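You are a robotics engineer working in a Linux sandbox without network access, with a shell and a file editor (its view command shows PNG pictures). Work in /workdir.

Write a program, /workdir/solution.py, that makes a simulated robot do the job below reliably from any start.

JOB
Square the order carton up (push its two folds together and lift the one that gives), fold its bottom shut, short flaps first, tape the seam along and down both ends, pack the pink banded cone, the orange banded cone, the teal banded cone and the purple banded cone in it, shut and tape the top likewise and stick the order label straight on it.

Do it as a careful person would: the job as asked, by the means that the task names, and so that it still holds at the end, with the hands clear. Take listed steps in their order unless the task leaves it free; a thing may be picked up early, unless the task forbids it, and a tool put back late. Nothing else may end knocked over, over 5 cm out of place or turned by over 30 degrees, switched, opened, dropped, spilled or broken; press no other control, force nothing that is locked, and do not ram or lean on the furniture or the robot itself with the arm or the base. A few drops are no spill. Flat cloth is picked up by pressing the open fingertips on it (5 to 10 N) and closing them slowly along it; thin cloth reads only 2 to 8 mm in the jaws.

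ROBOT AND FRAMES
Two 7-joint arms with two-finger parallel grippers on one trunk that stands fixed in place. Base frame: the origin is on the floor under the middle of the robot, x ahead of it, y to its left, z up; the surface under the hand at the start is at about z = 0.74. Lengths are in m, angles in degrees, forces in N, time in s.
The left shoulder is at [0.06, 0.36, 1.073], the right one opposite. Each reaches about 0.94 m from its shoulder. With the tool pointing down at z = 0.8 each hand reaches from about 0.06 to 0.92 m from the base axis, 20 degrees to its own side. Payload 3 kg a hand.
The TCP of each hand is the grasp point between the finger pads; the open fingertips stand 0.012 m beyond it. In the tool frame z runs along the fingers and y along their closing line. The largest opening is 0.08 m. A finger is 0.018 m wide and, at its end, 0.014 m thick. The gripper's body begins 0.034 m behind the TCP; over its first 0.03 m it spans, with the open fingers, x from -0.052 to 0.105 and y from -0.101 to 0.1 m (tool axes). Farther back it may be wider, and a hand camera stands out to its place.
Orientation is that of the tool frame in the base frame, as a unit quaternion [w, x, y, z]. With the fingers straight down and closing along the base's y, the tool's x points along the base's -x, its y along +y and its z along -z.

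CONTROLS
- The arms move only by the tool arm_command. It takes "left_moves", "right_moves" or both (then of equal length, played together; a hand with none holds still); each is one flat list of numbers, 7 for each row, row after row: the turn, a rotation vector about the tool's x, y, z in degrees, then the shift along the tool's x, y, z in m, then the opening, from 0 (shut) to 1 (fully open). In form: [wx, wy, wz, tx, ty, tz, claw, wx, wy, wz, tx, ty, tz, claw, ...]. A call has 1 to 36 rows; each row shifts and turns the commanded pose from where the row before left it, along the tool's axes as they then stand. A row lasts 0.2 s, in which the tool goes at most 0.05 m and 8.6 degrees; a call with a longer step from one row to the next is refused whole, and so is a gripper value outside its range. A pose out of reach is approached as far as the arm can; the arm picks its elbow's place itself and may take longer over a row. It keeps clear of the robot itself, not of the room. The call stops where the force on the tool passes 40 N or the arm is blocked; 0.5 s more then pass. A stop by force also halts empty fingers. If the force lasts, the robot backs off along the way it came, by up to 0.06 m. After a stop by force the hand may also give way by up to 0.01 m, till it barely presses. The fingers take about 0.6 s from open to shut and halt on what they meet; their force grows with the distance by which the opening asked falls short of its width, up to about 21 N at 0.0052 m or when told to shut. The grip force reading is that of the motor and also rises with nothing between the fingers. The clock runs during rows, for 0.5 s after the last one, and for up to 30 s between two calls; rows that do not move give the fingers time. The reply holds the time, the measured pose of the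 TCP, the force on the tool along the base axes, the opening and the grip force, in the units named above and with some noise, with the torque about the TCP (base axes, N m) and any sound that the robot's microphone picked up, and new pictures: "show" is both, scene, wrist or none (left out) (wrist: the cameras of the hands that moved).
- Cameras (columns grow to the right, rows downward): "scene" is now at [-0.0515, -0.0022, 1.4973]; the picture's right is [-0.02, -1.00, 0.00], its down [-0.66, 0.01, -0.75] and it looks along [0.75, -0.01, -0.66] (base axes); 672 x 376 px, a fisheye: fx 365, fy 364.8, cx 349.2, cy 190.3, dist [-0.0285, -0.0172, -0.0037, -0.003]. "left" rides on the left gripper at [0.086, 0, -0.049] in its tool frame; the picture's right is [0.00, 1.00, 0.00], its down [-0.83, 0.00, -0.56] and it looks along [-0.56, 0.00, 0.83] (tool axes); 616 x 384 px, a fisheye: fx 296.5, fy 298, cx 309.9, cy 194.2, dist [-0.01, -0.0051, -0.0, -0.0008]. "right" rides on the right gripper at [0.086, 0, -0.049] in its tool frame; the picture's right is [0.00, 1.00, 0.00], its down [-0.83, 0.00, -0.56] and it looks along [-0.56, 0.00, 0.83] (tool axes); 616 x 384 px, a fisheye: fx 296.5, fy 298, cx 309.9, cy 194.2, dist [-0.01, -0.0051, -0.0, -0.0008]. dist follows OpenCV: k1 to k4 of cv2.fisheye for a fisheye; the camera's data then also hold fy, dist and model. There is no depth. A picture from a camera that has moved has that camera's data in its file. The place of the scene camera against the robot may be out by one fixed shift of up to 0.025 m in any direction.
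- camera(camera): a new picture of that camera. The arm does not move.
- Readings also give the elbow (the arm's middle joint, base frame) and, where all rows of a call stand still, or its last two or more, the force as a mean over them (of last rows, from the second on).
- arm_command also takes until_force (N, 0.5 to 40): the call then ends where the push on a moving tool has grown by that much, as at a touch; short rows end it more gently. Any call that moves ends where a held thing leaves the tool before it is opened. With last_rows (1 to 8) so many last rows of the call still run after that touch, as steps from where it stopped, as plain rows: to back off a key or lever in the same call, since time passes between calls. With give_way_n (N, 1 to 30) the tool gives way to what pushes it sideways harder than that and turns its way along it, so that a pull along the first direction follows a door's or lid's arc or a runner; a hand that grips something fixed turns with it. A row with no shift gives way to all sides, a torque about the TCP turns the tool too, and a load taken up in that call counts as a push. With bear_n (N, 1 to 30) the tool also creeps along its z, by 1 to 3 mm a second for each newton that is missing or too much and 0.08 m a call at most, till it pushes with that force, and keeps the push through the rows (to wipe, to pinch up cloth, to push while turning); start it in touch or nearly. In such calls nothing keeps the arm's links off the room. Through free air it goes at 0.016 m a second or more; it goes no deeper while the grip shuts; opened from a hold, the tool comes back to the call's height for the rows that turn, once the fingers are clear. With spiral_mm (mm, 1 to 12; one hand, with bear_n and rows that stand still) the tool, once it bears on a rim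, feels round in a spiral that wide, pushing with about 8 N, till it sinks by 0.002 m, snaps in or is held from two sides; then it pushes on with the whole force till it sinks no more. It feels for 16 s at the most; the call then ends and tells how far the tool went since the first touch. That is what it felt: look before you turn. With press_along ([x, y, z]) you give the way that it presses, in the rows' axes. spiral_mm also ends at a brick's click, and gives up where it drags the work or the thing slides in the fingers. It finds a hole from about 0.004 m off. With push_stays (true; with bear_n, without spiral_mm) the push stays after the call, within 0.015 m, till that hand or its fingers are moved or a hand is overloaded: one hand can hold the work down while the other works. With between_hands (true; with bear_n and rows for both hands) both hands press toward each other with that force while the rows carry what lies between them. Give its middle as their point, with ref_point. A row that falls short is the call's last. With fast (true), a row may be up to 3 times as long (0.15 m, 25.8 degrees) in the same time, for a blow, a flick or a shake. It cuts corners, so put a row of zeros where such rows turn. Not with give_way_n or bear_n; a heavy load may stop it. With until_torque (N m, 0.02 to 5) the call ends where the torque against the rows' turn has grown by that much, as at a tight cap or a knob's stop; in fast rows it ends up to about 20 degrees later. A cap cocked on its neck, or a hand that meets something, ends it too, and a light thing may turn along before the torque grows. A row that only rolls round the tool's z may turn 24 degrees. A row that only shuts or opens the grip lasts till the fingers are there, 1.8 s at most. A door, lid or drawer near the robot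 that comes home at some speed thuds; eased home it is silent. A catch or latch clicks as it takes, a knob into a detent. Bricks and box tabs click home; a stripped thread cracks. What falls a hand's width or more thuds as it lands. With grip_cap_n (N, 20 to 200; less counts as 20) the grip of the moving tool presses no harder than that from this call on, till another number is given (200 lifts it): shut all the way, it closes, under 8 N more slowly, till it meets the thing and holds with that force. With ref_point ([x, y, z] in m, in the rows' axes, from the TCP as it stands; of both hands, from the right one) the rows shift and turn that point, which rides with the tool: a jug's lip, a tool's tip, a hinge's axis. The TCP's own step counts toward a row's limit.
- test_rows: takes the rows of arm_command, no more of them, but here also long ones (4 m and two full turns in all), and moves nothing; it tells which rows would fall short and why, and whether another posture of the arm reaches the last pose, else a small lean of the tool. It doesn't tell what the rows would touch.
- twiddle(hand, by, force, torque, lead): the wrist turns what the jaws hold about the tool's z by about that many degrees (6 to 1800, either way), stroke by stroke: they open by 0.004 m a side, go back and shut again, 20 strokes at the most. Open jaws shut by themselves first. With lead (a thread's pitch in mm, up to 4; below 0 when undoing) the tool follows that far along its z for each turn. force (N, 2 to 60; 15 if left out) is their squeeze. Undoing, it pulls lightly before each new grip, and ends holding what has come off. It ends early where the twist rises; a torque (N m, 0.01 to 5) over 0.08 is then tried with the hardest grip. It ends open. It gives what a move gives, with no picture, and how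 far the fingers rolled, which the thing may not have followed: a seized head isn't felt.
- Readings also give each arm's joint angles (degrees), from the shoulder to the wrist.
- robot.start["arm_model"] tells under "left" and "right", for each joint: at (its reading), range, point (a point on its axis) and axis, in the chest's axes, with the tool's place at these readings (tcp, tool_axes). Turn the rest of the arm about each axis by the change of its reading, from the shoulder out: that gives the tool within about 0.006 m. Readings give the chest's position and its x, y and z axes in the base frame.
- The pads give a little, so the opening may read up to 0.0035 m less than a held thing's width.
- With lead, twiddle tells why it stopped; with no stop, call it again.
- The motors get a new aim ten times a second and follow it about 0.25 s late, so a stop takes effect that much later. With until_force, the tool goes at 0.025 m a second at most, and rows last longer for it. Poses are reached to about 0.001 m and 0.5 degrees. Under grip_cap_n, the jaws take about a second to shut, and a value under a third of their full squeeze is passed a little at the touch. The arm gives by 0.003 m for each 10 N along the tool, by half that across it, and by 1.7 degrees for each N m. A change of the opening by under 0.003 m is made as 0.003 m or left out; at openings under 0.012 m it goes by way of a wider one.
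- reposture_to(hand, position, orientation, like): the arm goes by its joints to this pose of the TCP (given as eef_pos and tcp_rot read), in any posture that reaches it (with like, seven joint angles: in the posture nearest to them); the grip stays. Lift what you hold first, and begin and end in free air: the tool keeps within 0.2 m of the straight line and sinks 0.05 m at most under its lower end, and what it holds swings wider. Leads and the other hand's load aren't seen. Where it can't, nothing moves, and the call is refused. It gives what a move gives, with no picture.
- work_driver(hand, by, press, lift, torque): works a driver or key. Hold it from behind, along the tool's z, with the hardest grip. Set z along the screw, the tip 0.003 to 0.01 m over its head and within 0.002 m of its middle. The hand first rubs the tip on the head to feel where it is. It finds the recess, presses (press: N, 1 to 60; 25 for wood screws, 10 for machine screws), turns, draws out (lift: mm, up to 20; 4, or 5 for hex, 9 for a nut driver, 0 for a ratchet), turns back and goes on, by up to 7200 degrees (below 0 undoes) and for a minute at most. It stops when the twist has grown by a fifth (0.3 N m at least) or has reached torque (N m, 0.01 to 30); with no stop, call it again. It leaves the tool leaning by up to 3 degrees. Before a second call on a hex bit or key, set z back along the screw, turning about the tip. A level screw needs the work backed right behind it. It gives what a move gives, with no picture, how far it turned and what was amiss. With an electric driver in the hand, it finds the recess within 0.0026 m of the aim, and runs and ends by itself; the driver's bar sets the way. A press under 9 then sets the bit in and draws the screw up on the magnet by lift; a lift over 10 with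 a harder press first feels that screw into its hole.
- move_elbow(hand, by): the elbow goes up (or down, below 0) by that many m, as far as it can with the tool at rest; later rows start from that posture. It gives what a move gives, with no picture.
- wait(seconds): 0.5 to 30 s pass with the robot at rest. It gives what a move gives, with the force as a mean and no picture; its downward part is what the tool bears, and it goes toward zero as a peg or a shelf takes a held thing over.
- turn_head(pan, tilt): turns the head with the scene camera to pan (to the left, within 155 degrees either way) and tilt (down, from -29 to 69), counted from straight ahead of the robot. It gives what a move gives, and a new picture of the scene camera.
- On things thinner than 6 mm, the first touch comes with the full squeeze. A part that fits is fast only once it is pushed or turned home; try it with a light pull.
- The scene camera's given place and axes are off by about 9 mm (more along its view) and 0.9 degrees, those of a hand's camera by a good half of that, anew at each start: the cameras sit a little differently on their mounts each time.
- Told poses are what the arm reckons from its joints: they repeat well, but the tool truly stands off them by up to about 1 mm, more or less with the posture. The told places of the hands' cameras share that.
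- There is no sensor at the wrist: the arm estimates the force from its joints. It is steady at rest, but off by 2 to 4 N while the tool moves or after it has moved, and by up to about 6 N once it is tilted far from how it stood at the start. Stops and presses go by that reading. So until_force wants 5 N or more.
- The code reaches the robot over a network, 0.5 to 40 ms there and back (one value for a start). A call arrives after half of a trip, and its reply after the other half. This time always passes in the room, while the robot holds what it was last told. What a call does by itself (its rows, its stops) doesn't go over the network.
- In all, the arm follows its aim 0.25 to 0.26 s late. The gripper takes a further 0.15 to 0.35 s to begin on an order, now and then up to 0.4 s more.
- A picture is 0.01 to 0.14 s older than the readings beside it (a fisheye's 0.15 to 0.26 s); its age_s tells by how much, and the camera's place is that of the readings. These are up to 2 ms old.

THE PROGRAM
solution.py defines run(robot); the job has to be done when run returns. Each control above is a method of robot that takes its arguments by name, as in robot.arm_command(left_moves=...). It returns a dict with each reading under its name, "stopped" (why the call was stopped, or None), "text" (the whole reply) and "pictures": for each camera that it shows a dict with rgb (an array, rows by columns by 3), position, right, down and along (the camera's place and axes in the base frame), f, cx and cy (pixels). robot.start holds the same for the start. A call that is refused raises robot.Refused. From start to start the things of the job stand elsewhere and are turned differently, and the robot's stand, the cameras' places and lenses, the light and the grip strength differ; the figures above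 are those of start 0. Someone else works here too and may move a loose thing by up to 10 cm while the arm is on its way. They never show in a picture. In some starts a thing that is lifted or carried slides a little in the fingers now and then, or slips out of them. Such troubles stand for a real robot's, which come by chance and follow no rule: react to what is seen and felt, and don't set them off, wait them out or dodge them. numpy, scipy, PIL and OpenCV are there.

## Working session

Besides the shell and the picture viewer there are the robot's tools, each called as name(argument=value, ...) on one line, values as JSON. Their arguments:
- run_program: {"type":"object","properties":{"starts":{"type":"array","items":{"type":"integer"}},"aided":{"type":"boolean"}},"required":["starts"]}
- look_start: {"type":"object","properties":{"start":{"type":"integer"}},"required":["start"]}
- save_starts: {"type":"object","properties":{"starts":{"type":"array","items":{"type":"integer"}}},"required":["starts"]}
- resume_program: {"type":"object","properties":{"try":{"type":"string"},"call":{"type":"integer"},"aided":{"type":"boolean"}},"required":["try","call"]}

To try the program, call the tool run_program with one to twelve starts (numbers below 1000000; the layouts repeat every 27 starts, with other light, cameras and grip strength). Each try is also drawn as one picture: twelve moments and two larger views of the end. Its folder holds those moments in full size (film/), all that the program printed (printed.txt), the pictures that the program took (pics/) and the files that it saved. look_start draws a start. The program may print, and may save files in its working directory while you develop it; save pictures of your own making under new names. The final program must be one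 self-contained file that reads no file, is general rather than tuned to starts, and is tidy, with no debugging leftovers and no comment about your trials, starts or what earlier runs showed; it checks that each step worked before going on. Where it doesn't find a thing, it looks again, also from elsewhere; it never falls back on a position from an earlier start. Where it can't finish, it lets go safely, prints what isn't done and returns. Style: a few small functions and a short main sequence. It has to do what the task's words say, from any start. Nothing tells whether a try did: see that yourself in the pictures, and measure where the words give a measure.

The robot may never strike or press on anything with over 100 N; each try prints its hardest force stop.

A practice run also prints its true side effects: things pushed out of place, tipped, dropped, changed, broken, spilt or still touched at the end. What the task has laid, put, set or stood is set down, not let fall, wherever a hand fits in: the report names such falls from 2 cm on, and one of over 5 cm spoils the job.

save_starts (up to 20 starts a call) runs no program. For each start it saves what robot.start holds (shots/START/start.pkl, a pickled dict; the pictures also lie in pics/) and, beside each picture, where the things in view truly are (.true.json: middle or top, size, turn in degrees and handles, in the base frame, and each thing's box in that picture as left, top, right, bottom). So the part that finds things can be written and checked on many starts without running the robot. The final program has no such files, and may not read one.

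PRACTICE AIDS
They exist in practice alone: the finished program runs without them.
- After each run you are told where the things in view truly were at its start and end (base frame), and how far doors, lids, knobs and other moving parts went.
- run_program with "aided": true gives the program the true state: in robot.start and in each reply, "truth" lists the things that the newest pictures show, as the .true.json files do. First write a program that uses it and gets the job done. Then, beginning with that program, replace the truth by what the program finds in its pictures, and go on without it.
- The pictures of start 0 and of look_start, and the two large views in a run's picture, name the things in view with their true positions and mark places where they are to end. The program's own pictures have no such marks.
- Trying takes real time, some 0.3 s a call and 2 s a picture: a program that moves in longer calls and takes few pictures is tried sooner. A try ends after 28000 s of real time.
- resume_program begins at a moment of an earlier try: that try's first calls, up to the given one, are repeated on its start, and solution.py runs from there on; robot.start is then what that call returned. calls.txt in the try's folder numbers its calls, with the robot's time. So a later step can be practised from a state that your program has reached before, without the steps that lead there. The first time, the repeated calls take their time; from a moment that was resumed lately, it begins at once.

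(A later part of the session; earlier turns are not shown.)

```bash
cd /workdir; cat src/b_see.py
```

```text
# ---------------------------------------------------------------- pictures

HUES = {"pink": (19, 13, 0.3), "orange": (-34, 11, 0.5), "teal": (182, 35, 0.15), "purple": (55, 25, 0.18),
        "red": (-7, 11, 0.4), "card": (-63, 8, 0.28), "wood": (-46, 9, 0.15)}
WOOD = vec(4.88, 4.67, 4.44)     # log of the table's colour in neutral light
FINGER_ROW = 292                 # the fingers hide what is below this row of a hand's picture


def blur(image, width):
    return cv2.GaussianBlur(np.asarray(image, np.float32), (0, 0), width)


def level_grid(z, step, xs=(0.25, 1.0), ys=(-0.75, 0.7)):
    x, y = np.meshgrid(np.arange(*xs, step), np.arange(*ys, step), indexing="ij")
    return np.stack([x, y, np.full_like(x, z)], -1)


class Picture:
    """A fisheye picture; mount is the camera's true turn and shift from its told place, white its colour cast."""

    def __init__(self, data, mount, white):
        self.data, self.layers = data, {}
        self.colour = (np.log(np.asarray(data["rgb"], np.float32) + 4) - white).astype(np.float32)
        axes = np.array([data["right"], data["down"], data["along"]], float).T
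        self.eye = np.array(data["position"]) + axes @ mount[3:]
        self.axes = axes @ Rotation.from_rotvec(mount[:3]).as_matrix()

    def pixels(self, points):
        seen = ((np.asarray(points) - self.eye) @ self.axes).astype(np.float32)
        radius = np.hypot(seen[..., :1], seen[..., 1:2]) + 1e-9
        angle = np.minimum(np.arctan2(radius, seen[..., 2:]), 1.5)
        stretch = np.polyval(np.float32([*self.data["dist"][::-1], 1]), angle * angle)
        focal, centre = np.float32([[self.data["f"], self.data["fy"]], [self.data["cx"], self.data["cy"]]])
        return centre + focal * seen[..., :2] * (angle * stretch / radius)

    @staticmethod
    def read(image, pixels):
        """The image's values at the pixels; nan where it shows nothing of the room."""
        flat = np.resize(pixels, (pixels.size // 2000 + 1, 1000, 2))
        values = cv2.remap(image[:FINGER_ROW], flat, None, cv2.INTER_LINEAR, borderValue=[np.nan] * 4)
        return values.reshape(flat.size // 2, -1)[:pixels.size // 2].reshape(pixels.shape[:-1] + image.shape[2:])

    def sample(self, points, name=None):
        return self.read(self.colour if name is None else self.mask(name), self.pixels(points))

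    def mask(self, name):
        if name not in self.layers:
            red, green, blue = cv2.split(blur(self.colour, 0.8))
            depth, hue = cv2.cartToPolar(red - green, blue - green, angleInDegrees=True)
            if name in HUES:
                middle, width, least = HUES[name]
                mask = (np.abs((hue - middle + 180) % 360 - 180) < width) & (depth > least)
            else:
                mask = (depth < 0.2) & (green > WOOD[1] + 0.25 if name == "white" else green < WOOD[1] + 0.25)
            self.layers[name] = blur(mask, 0.8)
        return self.layers[name]

    def contrast(self, lines, width):
        """How strong an edge lies along each line (points on the last axis but one), from 0 to 1."""
        if width not in self.layers:
            self.layers[width] = [slope * width for slope in np.gradient(blur(self.colour, width), axis=(1, 0))]
        pixels = self.pixels(lines)
        along, middles = np.diff(pixels, axis=-2), (pixels[..., 1:, :] + pixels[..., :-1, :]) / 2
        along /= np.linalg.norm(along, axis=-1, keepdims=True) + 1e-6
        rightward, downward = (self.read(slope, middles) for slope in self.layers[width])
        strength = np.linalg.norm((rightward * along[..., 1:] - downward * along[..., :1]).mean(-2), axis=-1)
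        return strength / (strength + 0.1)


def grain(picture, grid, width):
    """The table's grain on the grid, how it changes with the camera's mount, and where it is seen."""
    rays, grey = grid - picture.eye, np.nan_to_num(picture.sample(grid).mean(-1))
    wood = (-rays[..., 2] > 0.6 * np.linalg.norm(rays, axis=-1)) & (np.abs(grey - WOOD.mean()) < 0.55)
    wood &= blur(np.nan_to_num(picture.sample(grid, "wood")), 1) > 0.5
    wood = ndimage.binary_erosion(wood, iterations=3)
    fine = [blur(grey * wood, w) / (blur(wood, w) + 1e-6) for w in (width, 3 * width)]
    slope = np.stack(np.gradient(fine[0] - fine[1], grid[1, 0, 0] - grid[0, 0, 0]), -1)
    pull = np.dstack([slope, -(slope * rays[..., :2]).sum(-1) / rays[..., 2]])
    change = -np.dstack([np.cross(rays, pull) @ picture.axes, pull @ picture.axes])
    return fine[0] - fine[1], change, wood & (blur(wood, 1.5 * width) > 0.9)


def calibrate(bot, shots):
    """Finds the hand cameras' colour casts and true mounts from the table in the shots (hand, camera's data)."""
    hands, prior = list(SIDE), np.tile([1 / 0.008] * 3 + [1 / 0.005] * 3, 2) ** 2
    for hand in hands:
        table = level_grid(TABLE, 0.01, (0.45, 0.8), (-0.7, 0.5))
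        colours = [Picture(data, np.zeros(6), 0).sample(table) for owner, data in shots if owner == hand]
        bot.white[hand] = np.nanmedian(colours, (0, 1, 2)) - WOOD
    for step, width in [(0.006, 1.5)] * 4 + [(0.004, 1.0)] * 5 + [(0.003, 0.8)] * 5:
        grid = level_grid(TABLE, step)
        maps = [(hands.index(hand), *grain(Picture(data, bot.mount[hand], bot.white[hand]), grid, width))
                for hand, data in shots]
        mounts = np.concatenate([bot.mount[hand] for hand in hands])
        normal, side = np.diag(prior), -prior * mounts
        for (a, fine_a, change_a, seen_a), (b, fine_b, change_b, seen_b) in combinations(maps, 2):
            both = seen_a & seen_b
            error, jacobian = (fine_a - fine_b)[both], np.zeros((both.sum(), 12))
            jacobian[:, 6 * a:6 * a + 6] += change_a[both]
            jacobian[:, 6 * b:6 * b + 6] -= change_b[both]
            weight = 0.02 / (0.012 ** 2 + error ** 2)
            normal, side = normal + jacobian.T * weight @ jacobian, side - jacobian.T @ (weight * error)
        bot.mount.update(zip(hands, (mounts + 1.6 * np.linalg.solve(normal, side)).reshape(2, 6)))


# ---------------------------------------------------------------- shapes

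FLAP, LEAFLET_SLOPE = 0.075, 0.51
UPRIGHT, INVERTED = 0.123, 0.197               # height of the upper flaps' hinges, either way up
Shape = namedtuple("Shape", "patches lines")   # points of each colour, and edges, in a thing's own frame
Fit = namedtuple("Fit", "spot angle cover sharpness")


def anneal(score, low, high, count):
    """The best (x, y, yaw, angle) between low and high by score(tries, size), where size shrinks from 1."""
    random = np.random.default_rng(1)
    tries = random.uniform(low, high, (count, 4))
    for size in 0.72 ** np.arange(13):
        best = tries[np.argsort(-score(tries, size))[:int(4 + 50 * size)]]
        steps = random.normal(size=(360, 4)) * [0.012, 0.012, 8, 12] * size
        tries = np.vstack([best, np.clip(np.resize(best, steps.shape) + steps, low, high)])
    return best[0]


def spread_out(points, tries):
    """Points of a thing's own frame at each of the tries."""
    turns = Rotation.from_euler("z", -tries[:, 2:3], degrees=True).as_matrix()
    return (points @ turns + np.insert(tries[:, None, :2], 2, TABLE, -1)).astype(np.float32)


def match(pictures, shapes, tries, width):
    """Score, colour cover and edge sharpness of tries of a shape that is given at the angles 0, 90 and 180."""
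    along, across = cos(tries[:, 3]), sin(tries[:, 3])
    weights = np.column_stack([1 + along - across, 2 * across, 1 - along - across]) / 2

    def placed(parts):
        points = (weights @ np.reshape(parts, (3, -1))).reshape(len(tries), -1, 3)
        return spread_out(points, tries).reshape((len(tries),) + np.shape(parts)[1:])

    def tally(values, even):
        seen = (~np.isnan(values)).sum((0, 2))
        return np.nansum(values - even, (0, 2)) / values.shape[2], np.nansum(values, (0, 2)) / np.maximum(seen, 1)

    patches = {name: placed([shape.patches[name] for shape in shapes]) for name in shapes[0].patches}
    score, cover = np.mean([tally(np.array([picture.sample(points, name) for picture in pictures]), 0.25)
                            for name, points in patches.items()], 0)
    if not width:
        return score, cover, 0 * cover
    lines = placed([shape.lines for shape in shapes])
    edge, sharpness = tally(np.array([picture.contrast(lines, width) for picture in pictures]), 0.2)
    return score + 2 * edge, cover, sharpness


def locate(pictures, shape, guess, spread, angles=(0, 0)):
    """Where shape(angle) best fits the pictures, within spread (x, y, yaw) of the guess."""
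    shapes = [shape(angle) for angle in (0, 90, 180)]
    low, high = vec(*vec(*guess[:3]) - spread, angles[0]), vec(*vec(*guess[:3]) + spread, angles[1])

    def score(tries, size):
        return match(pictures, shapes, tries, 0 if size == 1 else 4 if size > 0.3 else 2 if size > 0.1 else 1)[0]

    best = anneal(score, low, high, int(np.clip(np.prod((high - low) / [0.02, 0.02, 20, 30] + 1), 1500, 9000)))
    _, cover, sharpness = match(pictures, shapes, best[None], 1)
    return Fit(Spot(*best[:3]), best[3], cover[0], sharpness[0])


def outline(*corners, piece=0.04):
    """A run of straight edges, cut into lines of four points."""
    lines = []
    for a, b in zip(corners, corners[1:]):
        knots = np.linspace(a, b, max(1, round(np.linalg.norm(np.subtract(a, b)) / piece)) + 1)
        lines += [np.linspace(p, q, 4) for p, q in zip(knots, knots[1:])]
    return lines


def ring(centre, radius, count=8):
    angles = np.arange(count)[:, None] * 360 / count
    return centre + radius * (X * cos(angles) + Y * sin(angles))


def circle(centre, radius):
    points = ring(centre, radius, 18)
    return [np.roll(points, -n, 0)[:4] for n in range(0, 18, 3)]


def lattice(xs, ys, z):
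    return [vec(x, y, z) for x in xs for y in ys]


def rectangle(xs, ys, z):
    return outline(*[vec(xs[i], ys[j], z) for i, j in ((0, 0), (1, 0), (1, 1), (0, 1), (0, 0))])


def cone_shape(colour):
    yarn = np.vstack([ring(Z * 0.084, 0.013), ring(Z * 0.07, 0.014), ring(Z * 0.008, 0.018)])
    return lambda _: Shape({colour: yarn}, circle(Z * 0.085, 0.0165) + circle(Z * 0.095, 0.004))


def gun_shape(_):
    """The tape gun on its side, from the middle of its roller."""
    hub = vec(-0.105, 0.0588, 0.055)
    return Shape({"red": [*ring(hub, 0.028), *lattice(np.linspace(-0.27, -0.18, 4), (0.027, 0.039), 0.04)]},
                 circle(hub, 0.038) + circle(hub, 0.055) + rectangle((-0.292, -0.166), (0.022, 0.044), 0.042))


def label_shape(_):
    """The label on its feeder."""
    white = lattice((-0.05, -0.038, 0, 0.025, 0.05), (-0.032, 0.032), 0.075)
    slate = lattice((-0.015, 0.02, 0.05), (-0.049, 0.049), 0.075) + lattice([0.07], (-0.04, 0, 0.04), 0.075)
    return Shape({"white": white, "slate": slate}, rectangle((-0.057, 0.057), (-0.038, 0.038), 0.075))


def leaflet_shape(_):
    """The standing leaflet's face, from the middle of its foot."""
    def face(t, height):
        return vec(LEAFLET_SLOPE * height, t, height)
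    white = [face(t, 0.006) for t in np.linspace(-0.2, 0.2, 9)] + [face(t, h) for t in (-0.2, 0.2) for h in (0.05, 0.1, 0.15)]
    table = lattice([-0.012], np.linspace(-0.2, 0.2, 9), 0) + lattice([0], (-0.225, 0.225), 0)
    return Shape({"white": white, "wood": table},
                 outline(face(-0.21, 0.2), face(-0.21, 0), face(0.21, 0), face(0.21, 0.2)))


def table_shape(_):
    """The table's front edge."""
    return Shape({"wood": lattice((0.01, 0.03, 0.06), np.linspace(-0.7, 0.45, 12), 0)},
                 outline(-0.7 * Y, 0.45 * Y, piece=0.06))


def lying_shape(angle):
    """The carton on its long wall, opened by that angle, from the middle of its flat outline."""
    left = vec(0, 0.182, 0.003)
    ridge = left + 0.152 * (Z * sin(angle) - Y * cos(angle)) + Z * 0.004
    right = ridge - Y * 0.212
    card = [a + (b - a) * k + X * s for a, b in ((left, ridge), (ridge, right)) for k in (0.08, 0.5, 0.92)
            for s in (-0.125, -0.04, 0.04, 0.125)]
    rim = [corner + X * s for s, corners in ((0.135, (left, ridge, right)), (-0.135, (right, ridge, left))) for corner in corners]
    return Shape({"card": card}, outline(*rim, rim[0]))


def corners(angle, height, out=0.0):
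    """The corners of the standing carton whose walls meet at that angle."""
    across = X * cos(angle) + Y * sin(angle)
    return [X * (0.107 + out) * s + across * (0.077 + out) * t + Z * height for s, t in ((1, 1), (-1, 1), (-1, -1), (1, -1))]


def standing_shape(height):
    """The carton on end with its flaps straight or shut, as high as that."""
    def shape(angle):
        top, foot = corners(angle, height, 0.001), corners(angle, 0, 0.001)
        card = [corner + Z * z for corner in corners(angle, 0, -0.008) for z in (0.015, height / 2, height - 0.015)]
        posts = [line for a, b in zip(top, foot) for line in outline(a, b, piece=0.06)]
        return Shape({"card": card}, outline(*top, top[0]) + outline(*foot, foot[0], piece=0.07) + posts)
    return shape


def splayed_shape(angle):
    """The upright carton with its long flaps leaning out by that angle."""
    card, lines = corners(90, 0.015, -0.008) + corners(90, UPRIGHT - 0.01, -0.008), []
    for side in (1, -1):
        hinge, flap = vec(0, 0.077 * side, UPRIGHT), 0.075 * (Y * side * sin(angle) + Z * cos(angle))
        card += [hinge + flap * 0.85 + X * s for s in (-0.09, 0, 0.09)]
        rim = [hinge + X * 0.104, hinge + X * 0.104 + flap, hinge - X * 0.104 + flap, hinge - X * 0.104]
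        lines += outline(*rim, rim[0])
    foot = corners(90, 0, 0.001)
    posts = [line for corner in foot for line in outline(corner, corner + Z * UPRIGHT, piece=0.06)]
    return Shape({"card": card}, lines + outline(*foot, foot[0], piece=0.07) + posts)
```

```bash
cd /workdir; cat src/c_room.py src/d_paths.py
```

```text
# ---------------------------------------------------------------- the room

CONES = ("pink", "orange", "teal", "purple")
SEARCH = {"edge": (table_shape, (0.42, 0, 0), (0.18, 0, 0)), "leaflet": (leaflet_shape, (0.85, 0.1, 0), (0.22, 0.3, 25)),
          "gun": (gun_shape, (0.72, 0.3, 0), (0.25, 0.3, 40)), "label": (label_shape, (0.68, -0.1, 0), (0.27, 0.4, 45)),
          "carton": (lambda _: lying_shape(2), (0.6, 0.1, 0), (0.25, 0.3, 45)),
          **{colour: (cone_shape(colour), (0.6, -0.1, 0), (0.35, 0.65, 0)) for colour in CONES}}
BLOCKS = {"edge": [(-1, 0, -2, 2, -1, -0.04)], "leaflet": [(0, 0.3, -0.21, 0.21, -1, 0.268)],
          "gun": [(-0.295, -0.15, 0.01, 0.06, -1, 0.046), (-0.16, -0.05, 0.004, 0.114, -1, 0.058),
                  (-0.06, 0.012, -0.012, 0.04, -1, 0.058)],
          "label": [(-0.034, 0.086, -0.059, 0.059, -1, 0.076), (-0.057, 0, -0.038, 0.038, 0.065, 0.076)],
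          **{colour: [(-0.021, 0.021, -0.021, 0.021, -1, 0.095)] for colour in CONES}}
HAND = np.vstack([lattice((-0.01, 0.01), (-0.056, 0.056), TIP), lattice((-0.024, 0.024), np.linspace(-0.1, 0.1, 7), -0.034),
                  lattice([-0.052], (-0.035, 0, 0.035), -0.045), lattice([0.086], (-0.025, 0.025), -0.049),
                  lattice([0.105], (-0.025, 0.025), -0.067), ring(-0.13 * Z, 0.05, 6), ring(-0.22 * Z, 0.06, 6)])


def clear_fit(fit):
    return fit.cover > 0.5 and fit.sharpness > 0.3


def swept(paths, body=HAND):
    return np.vstack([point + body @ axes.T for path in paths.values() for point, axes in path])


class Room:
    """Where each thing was last seen, and the search for places with room to work."""

    def __init__(self, bot):
        self.bot, self.spots = bot, {}

    def survey(self, shift):
        """Pictures of the whole table, from three sides with each hand, as (hand, camera's data)."""
        views, shots = {}, []
        for hand, side in SIDE.items():
            eyes = [((0.43, 0.25, 1.27), (0.64, 0.22), X), ((0.55, 0.42, 1.2), (0.58, 0.15), -Y * side),
                    ((0.5, 0.12, 1.16), (0.62, 0.32), X * 0.6 + Y * side * 0.8)]
            views[hand] = [view_pose((vec(*eye) + shift) * [1, side, 1], (vec(*target, TABLE) + shift) * [1, side, 1], down)
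                           for eye, target, down in (eyes if side > 0 else [eyes[0], eyes[2], eyes[1]])]
        self.bot.fly(views, claw=1)
        for poses in zip(*views.values()):
            self.bot.move(dict(zip(views, poses)))
            shots += [(hand, self.bot.picture(hand).data) for hand in SIDE]
        return shots

    def find_all(self):
        for shift in (vec(0, 0, 0), vec(0.08, 0.1, 0), vec(-0.04, 0.05, 0.03)):
            shots = self.survey(shift)
            if not self.spots:
                calibrate(self.bot, shots)
            pictures = [Picture(data, self.bot.mount[hand], self.bot.white[hand]) for hand, data in shots]
            fits = {name: locate(pictures, *search) for name, search in SEARCH.items() if name not in self.spots}
            self.spots.update({name: fit.spot for name, fit in fits.items() if clear_fit(fit)})
            if len(self.spots) == len(SEARCH):
                return pictures
        raise Failed("not found: " + ", ".join(set(SEARCH) - set(self.spots)))

    def look(self, name, shape, angles=(90, 90), hands=SIDE, reach=0.13):
        """Finds a thing anew about where it should be, from other sides too if it isn't plain to see."""
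        guess, pictures = self.spots[name], []
        for back, aside in ((0.08, 0.22), (0.0, 0.3), (0.18, 0.16)):
            self.bot.fly({hand: view_pose(vec(guess.x - back, guess.y + aside * SIDE[hand], 1.25),
                                          vec(guess.x + 0.06, guess.y, 0.85), X) for hand in hands})
            pictures += [self.bot.picture(hand) for hand in hands]
            fit = locate(pictures, shape, guess, (reach, reach, 40), angles)
            if clear_fit(fit):
                self.spots[name], self.pictures = fit.spot, pictures
                return fit
        raise Failed("the " + name + " is not to be seen as it should be")

    def approach(self, name, hand, hover, shape=None):
        """Takes the hand to hover(spot) over a thing and follows it till it is seen to stay there."""
        shape = shape or SEARCH[name][0]
        for _ in range(5):
            spot = self.spots[name]
            self.bot.move({hand: hover(spot)})
            fit = locate([self.bot.picture(hand)], shape, spot, (0.12, 0.12, 0 if name in CONES else 30))
            if not clear_fit(fit):
                self.look(name, shape, hands=[hand], reach=0.25)
                self.bot.fly({hand: hover(self.spots[name])})
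                continue
            self.spots[name] = fit.spot
            if fit.spot.near(spot, 0.008, 4):
                return fit.spot
        raise Failed("the " + name + " doesn't stay in sight")

    def gaps(self, points, without=()):
        """For each block that stands on the table, how near the points (last axis but one) come to it."""
        gaps = []
        for name, blocks in BLOCKS.items():
            if name in self.spots and name not in without:
                s, t, z = np.moveaxis(self.spots[name].local(points).astype(np.float32), -1, 0)
                if name == "leaflet":
                    s = s - LEAFLET_SLOPE * np.maximum(z, 0)
                gaps += [reduce(np.maximum, (s0 - s, s - s1, t0 - t, t - t1, z0 - z, z - z1)).min(-1)
                         for s0, s1, t0, t1, z0, z1 in blocks]
        return np.array(gaps)

    def crowding(self, tries, body):
        """How tight it is for the body's points at each try: about 1 where something touches."""
        return np.exp(np.minimum(-self.gaps(spread_out(body, tries), CONES) / 0.009, 5)).sum(0)

    def strain(self, tries, paths, far=0.86):
        """How near the paths at each try come to the arms' reach, near or far: about 1 at its end."""
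        cost = 0
        for hand, path in paths.items():
            wrists = spread_out(np.array([point - 0.21 * axes[:, 2] for point, axes in path]), tries)
            reach = np.linalg.norm(wrists - self.bot.arms[hand].points[1], axis=-1)
            beyond = np.max([0.255 - reach, reach - far, 0.17 - wrists[..., 0]], (0, 2))
            cost += np.exp(np.minimum(beyond / 0.015, 5))
        return cost

    def plan(self, need, wish, slid=None):
        """The spot near the wished one that best meets a need, and the cost of any spot; slid is pushed there."""
        body = np.unique(np.round(np.vstack([need.body, swept(need.paths)]) / 0.004), axis=0) * 0.004

        def cost(tries):
            total = self.crowding(tries, body) + self.strain(tries, need.paths)
            for part in () if slid is None else (0.25, 0.5, 0.75):
                total += self.crowding(tries * part + vec(*wish[:3], 0) * (1 - part), slid) / 3
            return total + np.linalg.norm((tries[:, :3] - wish[:3]) / [0.5, 0.5, 150], axis=1)

        best = anneal(lambda tries, _: -cost(tries), vec(0.38, -0.2, need.yaws[0], 0), vec(0.7, 0.21, need.yaws[1], 0), 4000)
        return Spot(*best[:3]), lambda spot: cost(vec(*spot[:3], 0)[None])[0]


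# ---------------------------------------------------------------- paths, each in the frame of the thing it works on

def slanted(way, degrees, x):
    """The tool's axes with the fingers along a level way, dipped by that much."""
    return frame(way * cos(degrees) - Z * sin(degrees), x)


def footprint(points):
    """Points all round a carton with these corners, below the table's top so that its edge counts too."""
    return np.vstack(outline(*points, points[0], piece=0.09)) * [1, 1, 0] - 0.05 * Z


def fold_paths(angles, gap):
    """Fingertips against the flat carton's two folds, the right one raised by each of the angles."""
    right = []
    for angle in angles:
        wall, lean = max(0, 0.0415 - 0.057 * cos(angle) / sin(angle)), np.interp(angle, (12, 45), (20, 0))
        height = 0.002 + 0.15 * (sin(angle) - sin(2)) - 0.004 * max(0, angle - 50) / 30
        axes = rot(X, -lean) @ frame(-Z, -Y)
        right.append(tip_pose(vec(0, 0.15 * (1 - cos(angle)) - 0.183 - gap - wall, height) + 0.0105 * axes[:, 0], axes))
    return {"left": [tip_pose(vec(0, 0.1935 + gap, 0.002), frame(-Z, Y))] * len(right), "right": right}


def pinch_pose(angle, back=0.0, up=0.0):
    """The right hand at the upper bottom flap of the lying carton."""
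    axes = slanted(X, 35, -Y)
    return vec(-0.117, 0.12 - 0.15 * cos(angle), 0.012 + 0.15 * sin(angle) + up) - back * axes[:, 2], axes


def stand_path(angle):
    point, axes = pinch_pose(angle)
    pivot = vec(0.135, point[1], 0)
    return [(pivot + rot(Y, turn) @ (point - pivot) - X * 0.2 * turn / 90 + Z * min(0.015, turn / 1000),
             rot(Y, turn * 55 / 90) @ axes) for turn in np.linspace(7.5, 90, 12)]


def diagonal(angle):
    """Half the standing carton's diagonal between its first folds, and its turn from the long walls."""
    corner = corners(angle, 0)[0]
    return np.linalg.norm(corner), np.degrees(np.arctan2(corner[1], corner[0]))


def corner_pose(angle, gap=0.0):
    """Fingertips astride a fold of the standing carton, whose diagonal lies along t."""
    return vec(0, diagonal(angle)[0] + TIP - 0.004 * cos(angle / 2) / sin(angle / 2) + gap, 0.165), slanted(-Y, 12, Z)


def clasp_pose(height, gap, roll=0.0):
    """Fingertips on a long wall, with the carton rolled about t."""
    dip = np.interp(abs(roll), (0, 40, 140, 180), (18, 0, 0, -18))
    return tip_pose(vec(0, 0.079 + 0.009 * abs(sin(dip)) + gap, height), rot(Y, roll) @ slanted(-Y, dip, Z))


def flap_pose(hinge, out, angle, radius, axes, face, gap=0.0, finger=0):
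    """Fingertips on the outer (face 1) or inner (-1) side of a flap that is folded inward by that angle."""
    along, normal = Z * cos(angle) - out * sin(angle), (out * cos(angle) + Z * sin(angle)) * face
    gap += 0.002 + 0.009 * abs(normal @ axes[:, 0]) + 0.007 * abs(normal @ axes[:, 1])
    if face > 0:
        lean = np.degrees(np.arcsin(-axes[:, 2] @ out))
        gap += (FLAP - radius) * np.tan(np.radians(max(0, -angle - lean)))
    return tip_pose(hinge + radius * along + gap * normal + finger * 0.047 * axes[:, 1] * np.sign(axes[:, 1] @ out), axes)


def short_pose(top, angle, face, gap=0.0):
    axes = rot(Y, 5) @ frame(-Z, Y * cos(20) + X * sin(20))
    radius = np.interp(angle, (0, 90, 170), (0.058, 0.04, 0.033))
    return flap_pose(vec(0.107, 0, top - 0.004), X, angle, radius, axes, face, gap, finger=1)


def long_pose(top, angle, face, gap=0.0):
    axes = slanted(-Y, 27 if face > 0 else 75, Y)
    return flap_pose(vec(0, 0.077, top), Y, angle, np.interp(angle, (0, 90), (0.058, 0.038)), axes, face, gap)


def pin_pose(top, s, t, heading, lean, up):
    """Fingertips on the shut flaps, pointing toward the heading."""
    way = rot(Z, heading) @ X
    return tip_pose(vec(s, t, top + 0.002 + 0.009 * sin(lean) + up), slanted(way, 90 - lean, -way))


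ROLLER = vec(0.182, 0.033, 0)    # the tape gun's roller in the frame of the hand that holds it
GUN = np.vstack([ring(ROLLER + Z * z, 0.012, 4) for z in (-0.03, 0.03)] + [ring(vec(0.077, -0.026, z), 0.056) for z in (-0.03, 0.03)]
                + [lattice((-0.11, -0.06), (-0.012, 0.012), 0)])


def roller_pose(top, s, z, lean, t=0.0):
    """The left hand with the gun's roller at s along the seam and z over it, the handle leaning forward."""
    axes = rot(Y, lean) @ frame(-Y, -Z)
    return vec(s, t, top + z) - axes @ ROLLER, axes


def label_pose(point, dip):
    return point, slanted(X, dip, -Y)


def lay_path():
    """The label's near end, as the label is rolled down beside the seam."""
    steps = [(0.057 - 0.106 * cos(slope), 0.106 * sin(slope), dip) for slope, dip in ((44, 35), (36, 35), (28, 38), (20, 42))]
    return [label_pose(vec(s, -0.037, UPRIGHT + 0.002 + z), dip) for s, z, dip in steps + [(-0.043, 0.03, 48)]]


Need = namedtuple("Need", "paths body yaws")   # what a step wants room for, and how the carton may be turned for it
BOX = footprint(corners(90, 0))
FLAT = np.vstack(rectangle((-0.135, 0.135), (-0.183, 0.183), 0) + [lattice((-0.06, 0.06), np.linspace(-0.12, 0.12, 4), 0)])
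OPENING = Need(joined(fold_paths([2], 0.01), {"right": [pinch_pose(35, 0.05)] + stand_path(35)[::4]}),
               np.vstack([FLAT, lattice((-0.07, 0.07), (-0.17, 0.17), -0.05)]), (-28, 28))
SQUARING = Need(pair(corner_pose(38, 0.04)), footprint(corners(38, 0)) @ rot(Z, 74).T, (-25, 5))
SQUARED = Need(pair(corner_pose(120, 0.06)), footprint(corners(90, 0)) @ rot(Z, 55).T, (-46, -24))
FLIPPING = Need(pair(clasp_pose(0.098, 0.025, -180), clasp_pose(0.098, 0, -180)), BOX, (-12, 20))


def sealing(top):
    first = 0 if top == INVERTED else -55
    gun = {"left": [roller_pose(top, *place) for place in ((-0.13, -0.05, -3), (-0.1, 0.01, 12), (0.118, -0.045, 52))]}
    flaps = pair(short_pose(top, first / 2, 1, 0.012), long_pose(top, first, 1, 0.015), clasp_pose(0.11, 0.015))
    return Need(joined(gun, flaps), np.vstack([BOX, swept(gun, GUN)]), (-4, 20))
```

```bash
cd /workdir; cat src/e_steps.py src/dbg.py src/t1.py; cat mk.sh; cat /tmp/ed.py; cat /tmp/lib.py; cat /tmp/dry.sh
```

```text
# ---------------------------------------------------------------- the steps

BENCH = Spot(0.56, 0.06, 10)     # where both arms work best on the carton, if there is room


def must(condition, what):
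    if not condition:
        raise Failed(what)


def attempts(what, count=3):
    """Tries to be left by a return or break once the step has worked."""
    yield from range(count)
    raise Failed(what)


def between(start, end, count):
    return [start.toward(end, part) for part in np.linspace(0, 1, count + 1)[1:]]


def lift_for(room, body, start, end):
    """How high a body must be carried from one spot to another."""
    tries = np.array([[*spot[:3], 0] for spot in between(start, end, 10)])
    return 0.012 if room.gaps(spread_out(body, tries), ["edge"]).min() > 0.012 else 0.092


def pick_cone(room, colour, height, choices, goal):
    """Takes a cone by its yarn, with the choice of the tool's axes that suits best, and lifts it."""
    bot = room.bot

    def tightness(axes):
        gap = room.gaps(start.at(z=height) + HAND @ axes.T, [colour, "edge"]).min()
        return np.exp(-min(gap, 0.02) / 0.009) + room.strain(vec(*start[:3], 0)[None], {"right": [(Z * 0.19, axes)]}, 0.79)[0]

    for _ in attempts("the %s cone could not be taken" % colour, 4):
        start = room.spots[colour]
        axes = min(choices, key=lambda axes: round(tightness(axes), 1))
        bot.fly({"right": [(start.at(z=0.19), axes), (start.at(z=height), axes), (goal.at(z=0.2), axes)]}, claw=0.85)
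        spot = room.approach(colour, "right", lambda spot: (spot.at(z=0.14), axes))
        if not spot.near(start, 0.03, 180) or not bot.move({"right": (spot.at(z=height), axes)}, until_force=7):
            continue
        if 0.025 < bot.grip("right", 0) < 0.045 and bot.shift({"right": Z * 0.115}) and bot.opening("right") > 0.025:
            return axes
        bot.grip("right", 0.85)


def put_cone(bot, pose, claw):
    """Lowers the held cone onto its place; False if it was lost on the way."""
    over = pose[0] * [1, 1, 0] + Z * bot.aim["right"][0][2], pose[1]
    held = bot.move({"right": [over, raised(pose, 0.03)]}) and bot.opening("right") > 0.025
    if held:
        bot.move({"right": raised(pose, -0.001)}, until_force=6)
    bot.grip("right", claw)
    bot.shift({"right": Z * 0.13})
    return held


def free_places(room, pictures):
    """Bare places on the table's right end, apart from each other."""
    grid, places = level_grid(TABLE, 0.01, (room.spots["edge"].x, 0.85), (-0.8, -0.3)), []
    bare = np.nan_to_num([picture.sample(grid, "wood") for picture in pictures]).max(0)
    free = (ndimage.distance_transform_edt(np.pad(blur(bare, 1) > 0.5, 1))[1:-1, 1:-1] > 5) & (grid[..., 1] < -0.46)
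    for point in sorted(grid[free], key=lambda point: np.linalg.norm((point[:2] - (0.52, -0.47)) * (1, 1.5))):
        others = places + [room.spots[colour] for colour in CONES]
        if not any(other.near(Spot(*point[:2]), 0.105, 180) for other in others):
            places.append(Spot(*point[:2]))
    return places


def clear_bench(room, pictures):
    """Stands the cones aside, out of the way of the work on the carton."""
    choices = [rot(Z, turn) @ frame(-Z, -X) for turn in (0, 30, -30, 60, -60, 90, -90)]
    choices += [rot(Z, turn) @ slanted(X, 62, -X) for turn in (25, 0, 50)]
    places, colours = free_places(room, pictures), [colour for colour in CONES if room.spots[colour].y > -0.46]
    must(len(places) >= len(colours), "there is no room to stand the cones aside")
    for colour, place in zip(sorted(colours, key=lambda colour: room.spots[colour].x + room.spots[colour].y), places):
        for _ in attempts("the %s cone could not be stood aside" % colour):
            axes = pick_cone(room, colour, 0.075, choices, place)
            if put_cone(room.bot, (place.at(z=0.075), axes), 0.85):
                room.spots[colour] = place
                break


def slide_flat(room):
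    """Slides the flat carton, under two fingertips, to where both its folds can be reached."""
    bot, touch = room.bot, tip_pose(Z * 0.0115, frame(-Z, -X))
    for _ in attempts("the flat carton could not be slid into the open", 5):
        spot = room.look("carton", SEARCH["carton"][0]).spot
        goal, cost = room.plan(OPENING, spot, FLAT)
        if cost(spot) < cost(goal) + 0.15:
            return spot
        hand = "left" if spot.y + goal.y > 0 else "right"
        bot.fly({hand: [spot.pose(raised(touch, 0.1)), goal.pose(touch)]}, claw=1)
        bot.move({hand: spot.pose(touch)})
        if bot.press({hand: -Z}, 10, 4000, 0.012):
            pressed = spot.local(bot.aim[hand][0]), touch[1]
            bot.move({hand: [place.pose(pressed) for place in between(spot, goal, 4)]}, step=0.015, turn=3)
            room.spots["carton"] = goal


def open_out(room):
    """Pushes the flat carton's folds together and lifts the right one."""
    bot = room.bot
    for _ in attempts("the carton would not open"):
        spot = slide_flat(room)
        ready, touch = spot.paths(fold_paths([2], 0.01)), spot.paths(fold_paths([2], 0))
        bot.fly(joined(above(ready, 0.12), ready, spot.paths(fold_paths([80], 0))), claw=1)
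        bot.move(above(ready, 0.02))
        if bot.move(ready, until_force=10) and bot.move(touch, step=0.004) and \
                bot.press({"left": -spot.t, "right": spot.t}, 24, 7000, 0.012):
            pushed = Spot(*(spot.at() + bot.aim["right"][0] - touch["right"][0][0])[:2], spot.yaw)
            for angles, gap, step in (((6, 10, 14), 0, 0.002), ((20, 30, 40, 50, 60, 65, 70, 75, 80), 0, 0.005), ((55,), 0.035, 0.008)):
                bot.move({"right": pushed.paths(fold_paths(angles, gap))["right"]}, step=step)
        bot.shift({"left": spot.t * 0.006, "right": -spot.t * 0.006})
        room.spots["carton"] = spot.shifted(t=-0.008)
        angle = room.look("carton", lying_shape, (2, 60)).angle
        if angle > 24:
            return angle


def stand_up(room, angle):
    """Takes the opened carton by a bottom flap and stands it bottom up where it is to be squared."""
    bot = room.bot
    wish = room.plan(sealing(INVERTED), BENCH)[0]
    goal = room.plan(SQUARING, Spot(wish.x, wish.y, -10))[0].shifted(turn=90 - diagonal(angle)[1])
    for _ in attempts("the opened carton could not be taken"):
        spot = room.spots["carton"]
        path = [spot.pose(pose) for pose in [pinch_pose(angle, 0.05, 0.09), pinch_pose(angle, 0.05), pinch_pose(angle)]]
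        swing = [spot.pose(pose) for pose in stand_path(angle)]
        bot.fly({"right": path + swing[::3]}, claw=0.6)
        if bot.move({"right": path}, until_force=10) and 0.0015 < bot.grip("right", 0) < 0.007:
            break
        bot.move({"right": path[::-1]}, claw=0.6)
        angle = room.look("carton", lying_shape, (15, 60)).angle
    bot.move({"right": swing}, step=0.03)
    hanging = spot.shifted(-0.062 + 0.076 * sin(angle), 0.076 - 0.076 * cos(angle), 90)
    hold = hanging.local(swing[-1][0]) - Z * 0.015, rot(Z, -hanging.yaw) @ swing[-1][1]
    lift = lift_for(room, footprint(corners(angle, 0)), hanging, goal)
    bot.move({"right": [place.pose(raised(hold, lift)) for place in [hanging] + between(hanging, goal, 3)]}, step=0.03, turn=5)
    bot.move({"right": goal.pose(raised(hold, -0.002))}, until_force=6)
    bot.grip("right", 0.5)
    bot.shift({"right": Z * 0.06})
    room.spots["carton"] = goal


def square_up(room):
    """Presses the standing carton's first folds together, past square, till it stays square by itself."""
    bot, past = room.bot, 138
    for attempt in attempts("the carton would not stay square", 5):
        spot, angle = room.look("carton", standing_shape(INVERTED + FLAP), (20, 120))[:2]
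        if angle > 83:
            return
        past += (88 - angle) * (attempt > 0)
        start = spot.shifted(turn=diagonal(angle)[1] - 90)
        end = room.plan(SQUARED, Spot(start.x, start.y, -46))[0]
        ready = pair(raised(corner_pose(angle, 0.04), 0.14), corner_pose(angle, 0.04))
        bot.fly(joined(start.paths(ready), end.paths(pair(corner_pose(125)))), claw=0.3)
        bot.move(start.paths(ready))
        bot.move(start.paths(pair(corner_pose(angle, -0.01))), step=0.01)
        bot.move(start.paths(pair(corner_pose(90, -0.006))), step=0.01)
        bot.move(start.paths(pair(corner_pose(120))), step=0.01, claw=0.1)
        bot.move(joined(*[place.paths(pair(corner_pose(120))) for place in between(start, end, 4)]), step=0.02, turn=4)
        bot.move(end.paths(pair(corner_pose(past))), step=0.005)
        bot.move(end.paths(pair(corner_pose(80, 0.01), corner_pose(80, 0.04))), step=0.01)
        room.spots["carton"] = end.shifted(turn=90 - diagonal(90)[1])


def transport(room, goal, height, roll=0):
    """Clasps the carton by its long walls and sets it down at the goal, turned over if roll says so."""
    bot, spot = room.bot, room.spots["carton"]
    lift = max(lift_for(room, BOX, spot, goal), 0.115 * bool(roll))
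    landing = INVERTED - height if roll else height
    ready = spot.paths(pair(clasp_pose(0.3, 0.04), clasp_pose(height, 0.02)))
    way = joined(*[place.paths(pair(clasp_pose(height + lift, -0.007, roll * n / 12)))
                   for n, place in enumerate([spot] + between(spot, goal, 12))])
    bot.fly(joined(ready, {hand: path[::3] for hand, path in way.items()}), claw=1)
    bot.move(ready)
    bot.move(spot.paths(pair(clasp_pose(height, -0.007))), step=0.005)
    bot.move(way, step=0.02, turn=6)
    bot.move(goal.paths(pair(clasp_pose(landing + 0.01, -0.007, roll))), step=0.02)
    bot.move(goal.paths(pair(clasp_pose(landing - 0.001, -0.007, roll))), step=0.004)
    bot.move(goal.paths(pair(clasp_pose(landing, 0.02, roll))), step=0.006)
    bot.move(goal.paths(pair(clasp_pose(0.3, 0.03, roll))))
    room.spots["carton"] = goal


def bring(room, need, shape, height, wish=BENCH):
    """Finds the carton and, unless it stands well enough, moves it to where the need is met."""
    for _ in attempts("the carton could not be brought to a good place", 4):
        spot = room.look("carton", shape).spot
        goal, cost = room.plan(need, wish)
        if cost(spot) < cost(goal) + 0.12 and need.yaws[0] - 3 < spot.yaw < need.yaws[1] + 3:
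            return spot
        transport(room, goal, height)

# ---- debugging
import pickle, sys, time, os, traceback
np.set_printoptions(precision=4, suppress=True, linewidth=220)
TRUTH = {}; LOG = open('log.txt', 'w'); NPIC = [0]; NCALL = [0]
def log(*a): print(*a, file=LOG, flush=True)
def where(k=2):
    f = sys._getframe(k); names = []
    while f and f.f_code.co_name != 'run':
        if f.f_code.co_name not in ('call', 'dcall', 'move', 'shift', 'dmove', '<lambda>', '<listcomp>', '<dictcomp>', 'dev_run', 'dlocate', 'dplan', 'grip'): names.append(f.f_code.co_name)
        f = f.f_back
    return '/'.join(names[::-1][-2:])
_move, _call, _picture, _locate, _plan = Bot.move, Bot.call, Bot.picture, locate, Room.plan
fmt = lambda s: '%.0f,%.0f,%.1f' % (s[0] * 1000, s[1] * 1000, s[2])
def note(rep):
    for t in rep.get('truth') or []:
        if isinstance(t, dict): TRUTH[t['name']] = t
def dcall(self, control, **a):
    NCALL[0] += 1
    try: r = _call(self, control, **a)
    except Exception as e: log('REFUSED', where(), control, str(e)[:150]); raise
    if control == 'reposture_to' and (self.reply['stopped'] or np.abs(np.subtract(a['like'], self.reply[a['hand'] + '_joint angles'])).max() > 25):
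        log('  swing', a['hand'], np.round(a['like']), 'got', np.round(self.reply[a['hand'] + '_joint angles']), self.reply['stopped'] or '')
    return r
def dmove(self, paths, *a, **k):
    r = _move(self, paths, *a, **k); rep = self.reply; w = where(); s = '[%d %.0f] %s' % (NCALL[0], rep['clock'], w); bad = not r
    for h, path in paths.items():
        q, Q = path[-1] if isinstance(path, list) else path; p, R = self.pose(h)
        ang = np.degrees(np.linalg.norm(Rotation.from_matrix(R.T @ Q).as_rotvec()))
        s += ' | %s %s e%s a%.0f F%s o%.0f' % (h[0], ','.join('%.0f' % v for v in p * 1000), ','.join('%.0f' % v for v in (p - q) * 1000), ang, ','.join('%.0f' % v for v in self.force(h)), self.opening(h) * 1000)
        if 'tape' in w and h == 'left': s += ' T%.2f' % (vec(*rep['left_torque']) @ R[:, 2])
        if ang > 4 or np.linalg.norm(p - q) > .015: s += ' !q' + ','.join('%.0f' % v for v in rep[h + '_joint angles']); bad = True
    heard = [l[:60] for l in rep['text'].split('\n') if l.startswith('heard')]
    if bad or heard or not ('fly' in w or 'clear' in w.split('/')[-1:] or 'survey' in w): log(s.replace('-0,', '0,').replace('-0 ', '0 '), ('STOP ' + rep['stopped'][:70]) if rep['stopped'] else '', *heard)
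    return r
def dpicture(self, hand):
    self.call('wait', seconds=0.5); NCALL[0] += 1
    rep = self.robot.camera(camera=hand); data = rep['pictures'][hand]; TRUTH.clear(); note(rep); NPIC[0] += 1
    pickle.dump(dict(data=data, mount=self.mount[hand], white=self.white[hand], truth=dict(TRUTH), hand=hand), open('p%03d_%s_%s.pkl' % (NPIC[0], where().replace('/', '.'), hand), 'wb'))
    p = Picture(data, self.mount[hand], self.white[hand]); p.truth = dict(TRUTH); p.n = NPIC[0]; return p
def true_carton(T):
    P = {k: np.array(t['centre'] if 'wall' in n else t['pivot']) for k in ('left', 'right', 'front', 'back') for n, t in T.items() if n.startswith('order carton ' + k) and ('flap' in n or 'centre' in t)}
    A = [unit(t['axis']) for n, t in T.items() if 'flap' in n and n.split()[2] in ('front', 'back')]
    C = [(P[a] + P[b]) / 2 for a, b in (('left', 'right'), ('front', 'back')) if a in P and b in P]
    return fmt([*C[-1][:2], (np.degrees(np.arctan2(A[0][1], A[0][0])) + 60) % 180 - 60]) if C and A else '?'
def dlocate(pictures, shape, guess, spread, angles=(0, 0)):
    f = _locate(pictures, shape, guess, spread, angles); T = {}
    for p in pictures: T.update(getattr(p, 'truth', {}))
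    w = where(); c = 'carton' if any('card' == k for k in shape(0).patches) else ''
    log('  fit', w, [getattr(p, 'n', 0) for p in pictures if hasattr(p, 'n')], *shape(0).patches, fmt(f.spot), 'a%.0f c%.2f s%.2f' % f[1:], 'guess', fmt(guess), *(['true', true_carton(T), ' '.join('%s=%.0f' % (''.join(x[0] for x in n[13:].split()), t['now']) for n, t in sorted(T.items()) if 'now' in t and abs(t['now']) > 1.5)] if c and T else []))
    if hasattr(pictures[0], 'n'): pickle.dump(dict(pics=[p.n for p in pictures], lines=[f.spot.place(l) for l in shape(f.angle).lines], fit=(tuple(f.spot), *f[1:]), guess=tuple(guess)), open('f%03d.pkl' % pictures[-1].n, 'wb'))
    return f
def dplan(self, *a):
    s, c = _plan(self, *a); log('  plan', where(), fmt(s), 'cost %.2f here %.2f' % (c(s), c(self.spots['carton']))); return s, c
Bot.move, Bot.call, Bot.picture, locate, Room.plan = dmove, dcall, dpicture, dlocate, dplan
def dev_run(robot, steps, resume=None):
    """steps: list of (name, fn(room)); resume: (run folder, step name)"""
    if resume:
        st = pickle.load(open('/workdir/runs/%s/st_%s.pkl' % resume, 'rb')); start = dict(robot.start)
        robot.start.update({k: v for k, v in pickle.load(open('/workdir/shots/0/start.pkl', 'rb')).items() if k not in start})
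    bot = Bot(robot); room = Room(bot)
    if resume:
        bot.aim, bot.claw, bot.mount, bot.white, NCALL[0], NPIC[0] = st['bot']; room.spots = {k: Spot(*v) for k, v in st['spots'].items()}; room.__dict__.update(st['more'])
        steps = steps[[n for n, _ in steps].index(resume[1]):]
    for name, fn in steps:
        pickle.dump(dict(bot=(bot.aim, bot.claw, bot.mount, bot.white, NCALL[0], NPIC[0]), spots={k: tuple(v) for k, v in room.spots.items()}, more={k: v for k, v in room.__dict__.items() if k in ('angle',)}), open('st_%s.pkl' % name, 'wb'))
        log('=====', name, 'after call', NCALL[0])
        try: fn(room)
        except Exception as e: log(traceback.format_exc()[-500:]); print('FAILED', name, repr(e)[:100]); return
def s_find(room): room.first = room.find_all()
def s_open(room): room.angle = open_out(room)
STEPS = [('find', s_find), ('bench', lambda r: clear_bench(r, r.first)), ('open', s_open), ('stand', lambda r: stand_up(r, r.angle)), ('square', square_up),
         ('bring', lambda r: bring(r, sealing(INVERTED), standing_shape(INVERTED + FLAP), 0.135))]
def run(robot): dev_run(robot, STEPS)
#!/bin/bash
cd /workdir; cat "$@" > solution.py; python3 -m py_compile solution.py
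def ed(f,*pairs):
    s=open('/workdir/src/'+f).read()
    for a,b in zip(pairs[::2],pairs[1::2]):
        assert s.count(a)==1,(s.count(a),a)
        s=s.replace(a,b)
    open('/workdir/src/'+f,'w').write(s)
def redef(f,name,new):
    import re
    s=open('/workdir/src/'+f).read(); m=re.search(r'^( *)def %s\(.*\n(?:(?:\1 .*)?\n)*'%name,s,re.M); assert m,name
    tail=m.group(0)[len(m.group(0).rstrip('\n')):]
    open('/workdir/src/'+f,'w').write(s[:m.start()]+new.strip('\n')+tail+s[m.end():])
import pickle, glob, sys, time, os
os.chdir('/workdir'); sys.path.append('/workdir')
for f in sorted(glob.glob('/workdir/src/[a-z]_*.py')): exec(compile(open(f).read(), f, 'exec'))
np.set_printoptions(precision=4, suppress=True, linewidth=200)
from mont import mont

def loadp(f, b=None):
    d = pickle.load(open(f, 'rb')); h = d['hand']; p = Picture(d['data'], d['mount'] if b is None else b.mount[h], d.get('white', 0) if b is None else b.white[h]); p.truth = d['truth']; p.hand = h; return p
class Fake:
    def __init__(s): s.mount = {h: np.zeros(6) for h in SIDE}; s.white = {}
def bgr(a): return np.ascontiguousarray(np.clip(np.nan_to_num(a), 0, 255).astype(np.uint8)[..., ::-1])
def draw(p, items, k=1):
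    im = cv2.resize(bgr(p.data['rgb']), None, fx=k, fy=k, interpolation=cv2.INTER_CUBIC)
    for shape, spot in items:
        for l in shape.lines: cv2.polylines(im, [np.int32(((p.pixels(spot.place(l)) + .5) * k - .5) * 16)], False, (0, 255, 0), 1, cv2.LINE_AA, 4)
    return im
cd /workdir; (python3 /tmp/dry.py $1 $(seq 0 13) > /tmp/d1.txt 2>&1 ) & python3 /tmp/dry.py $1 $(seq 14 26) > /tmp/d2.txt 2>&1; wait; cat /tmp/d1.txt /tmp/d2.txt | grep -v '^ *$' | cut -c1-330
```

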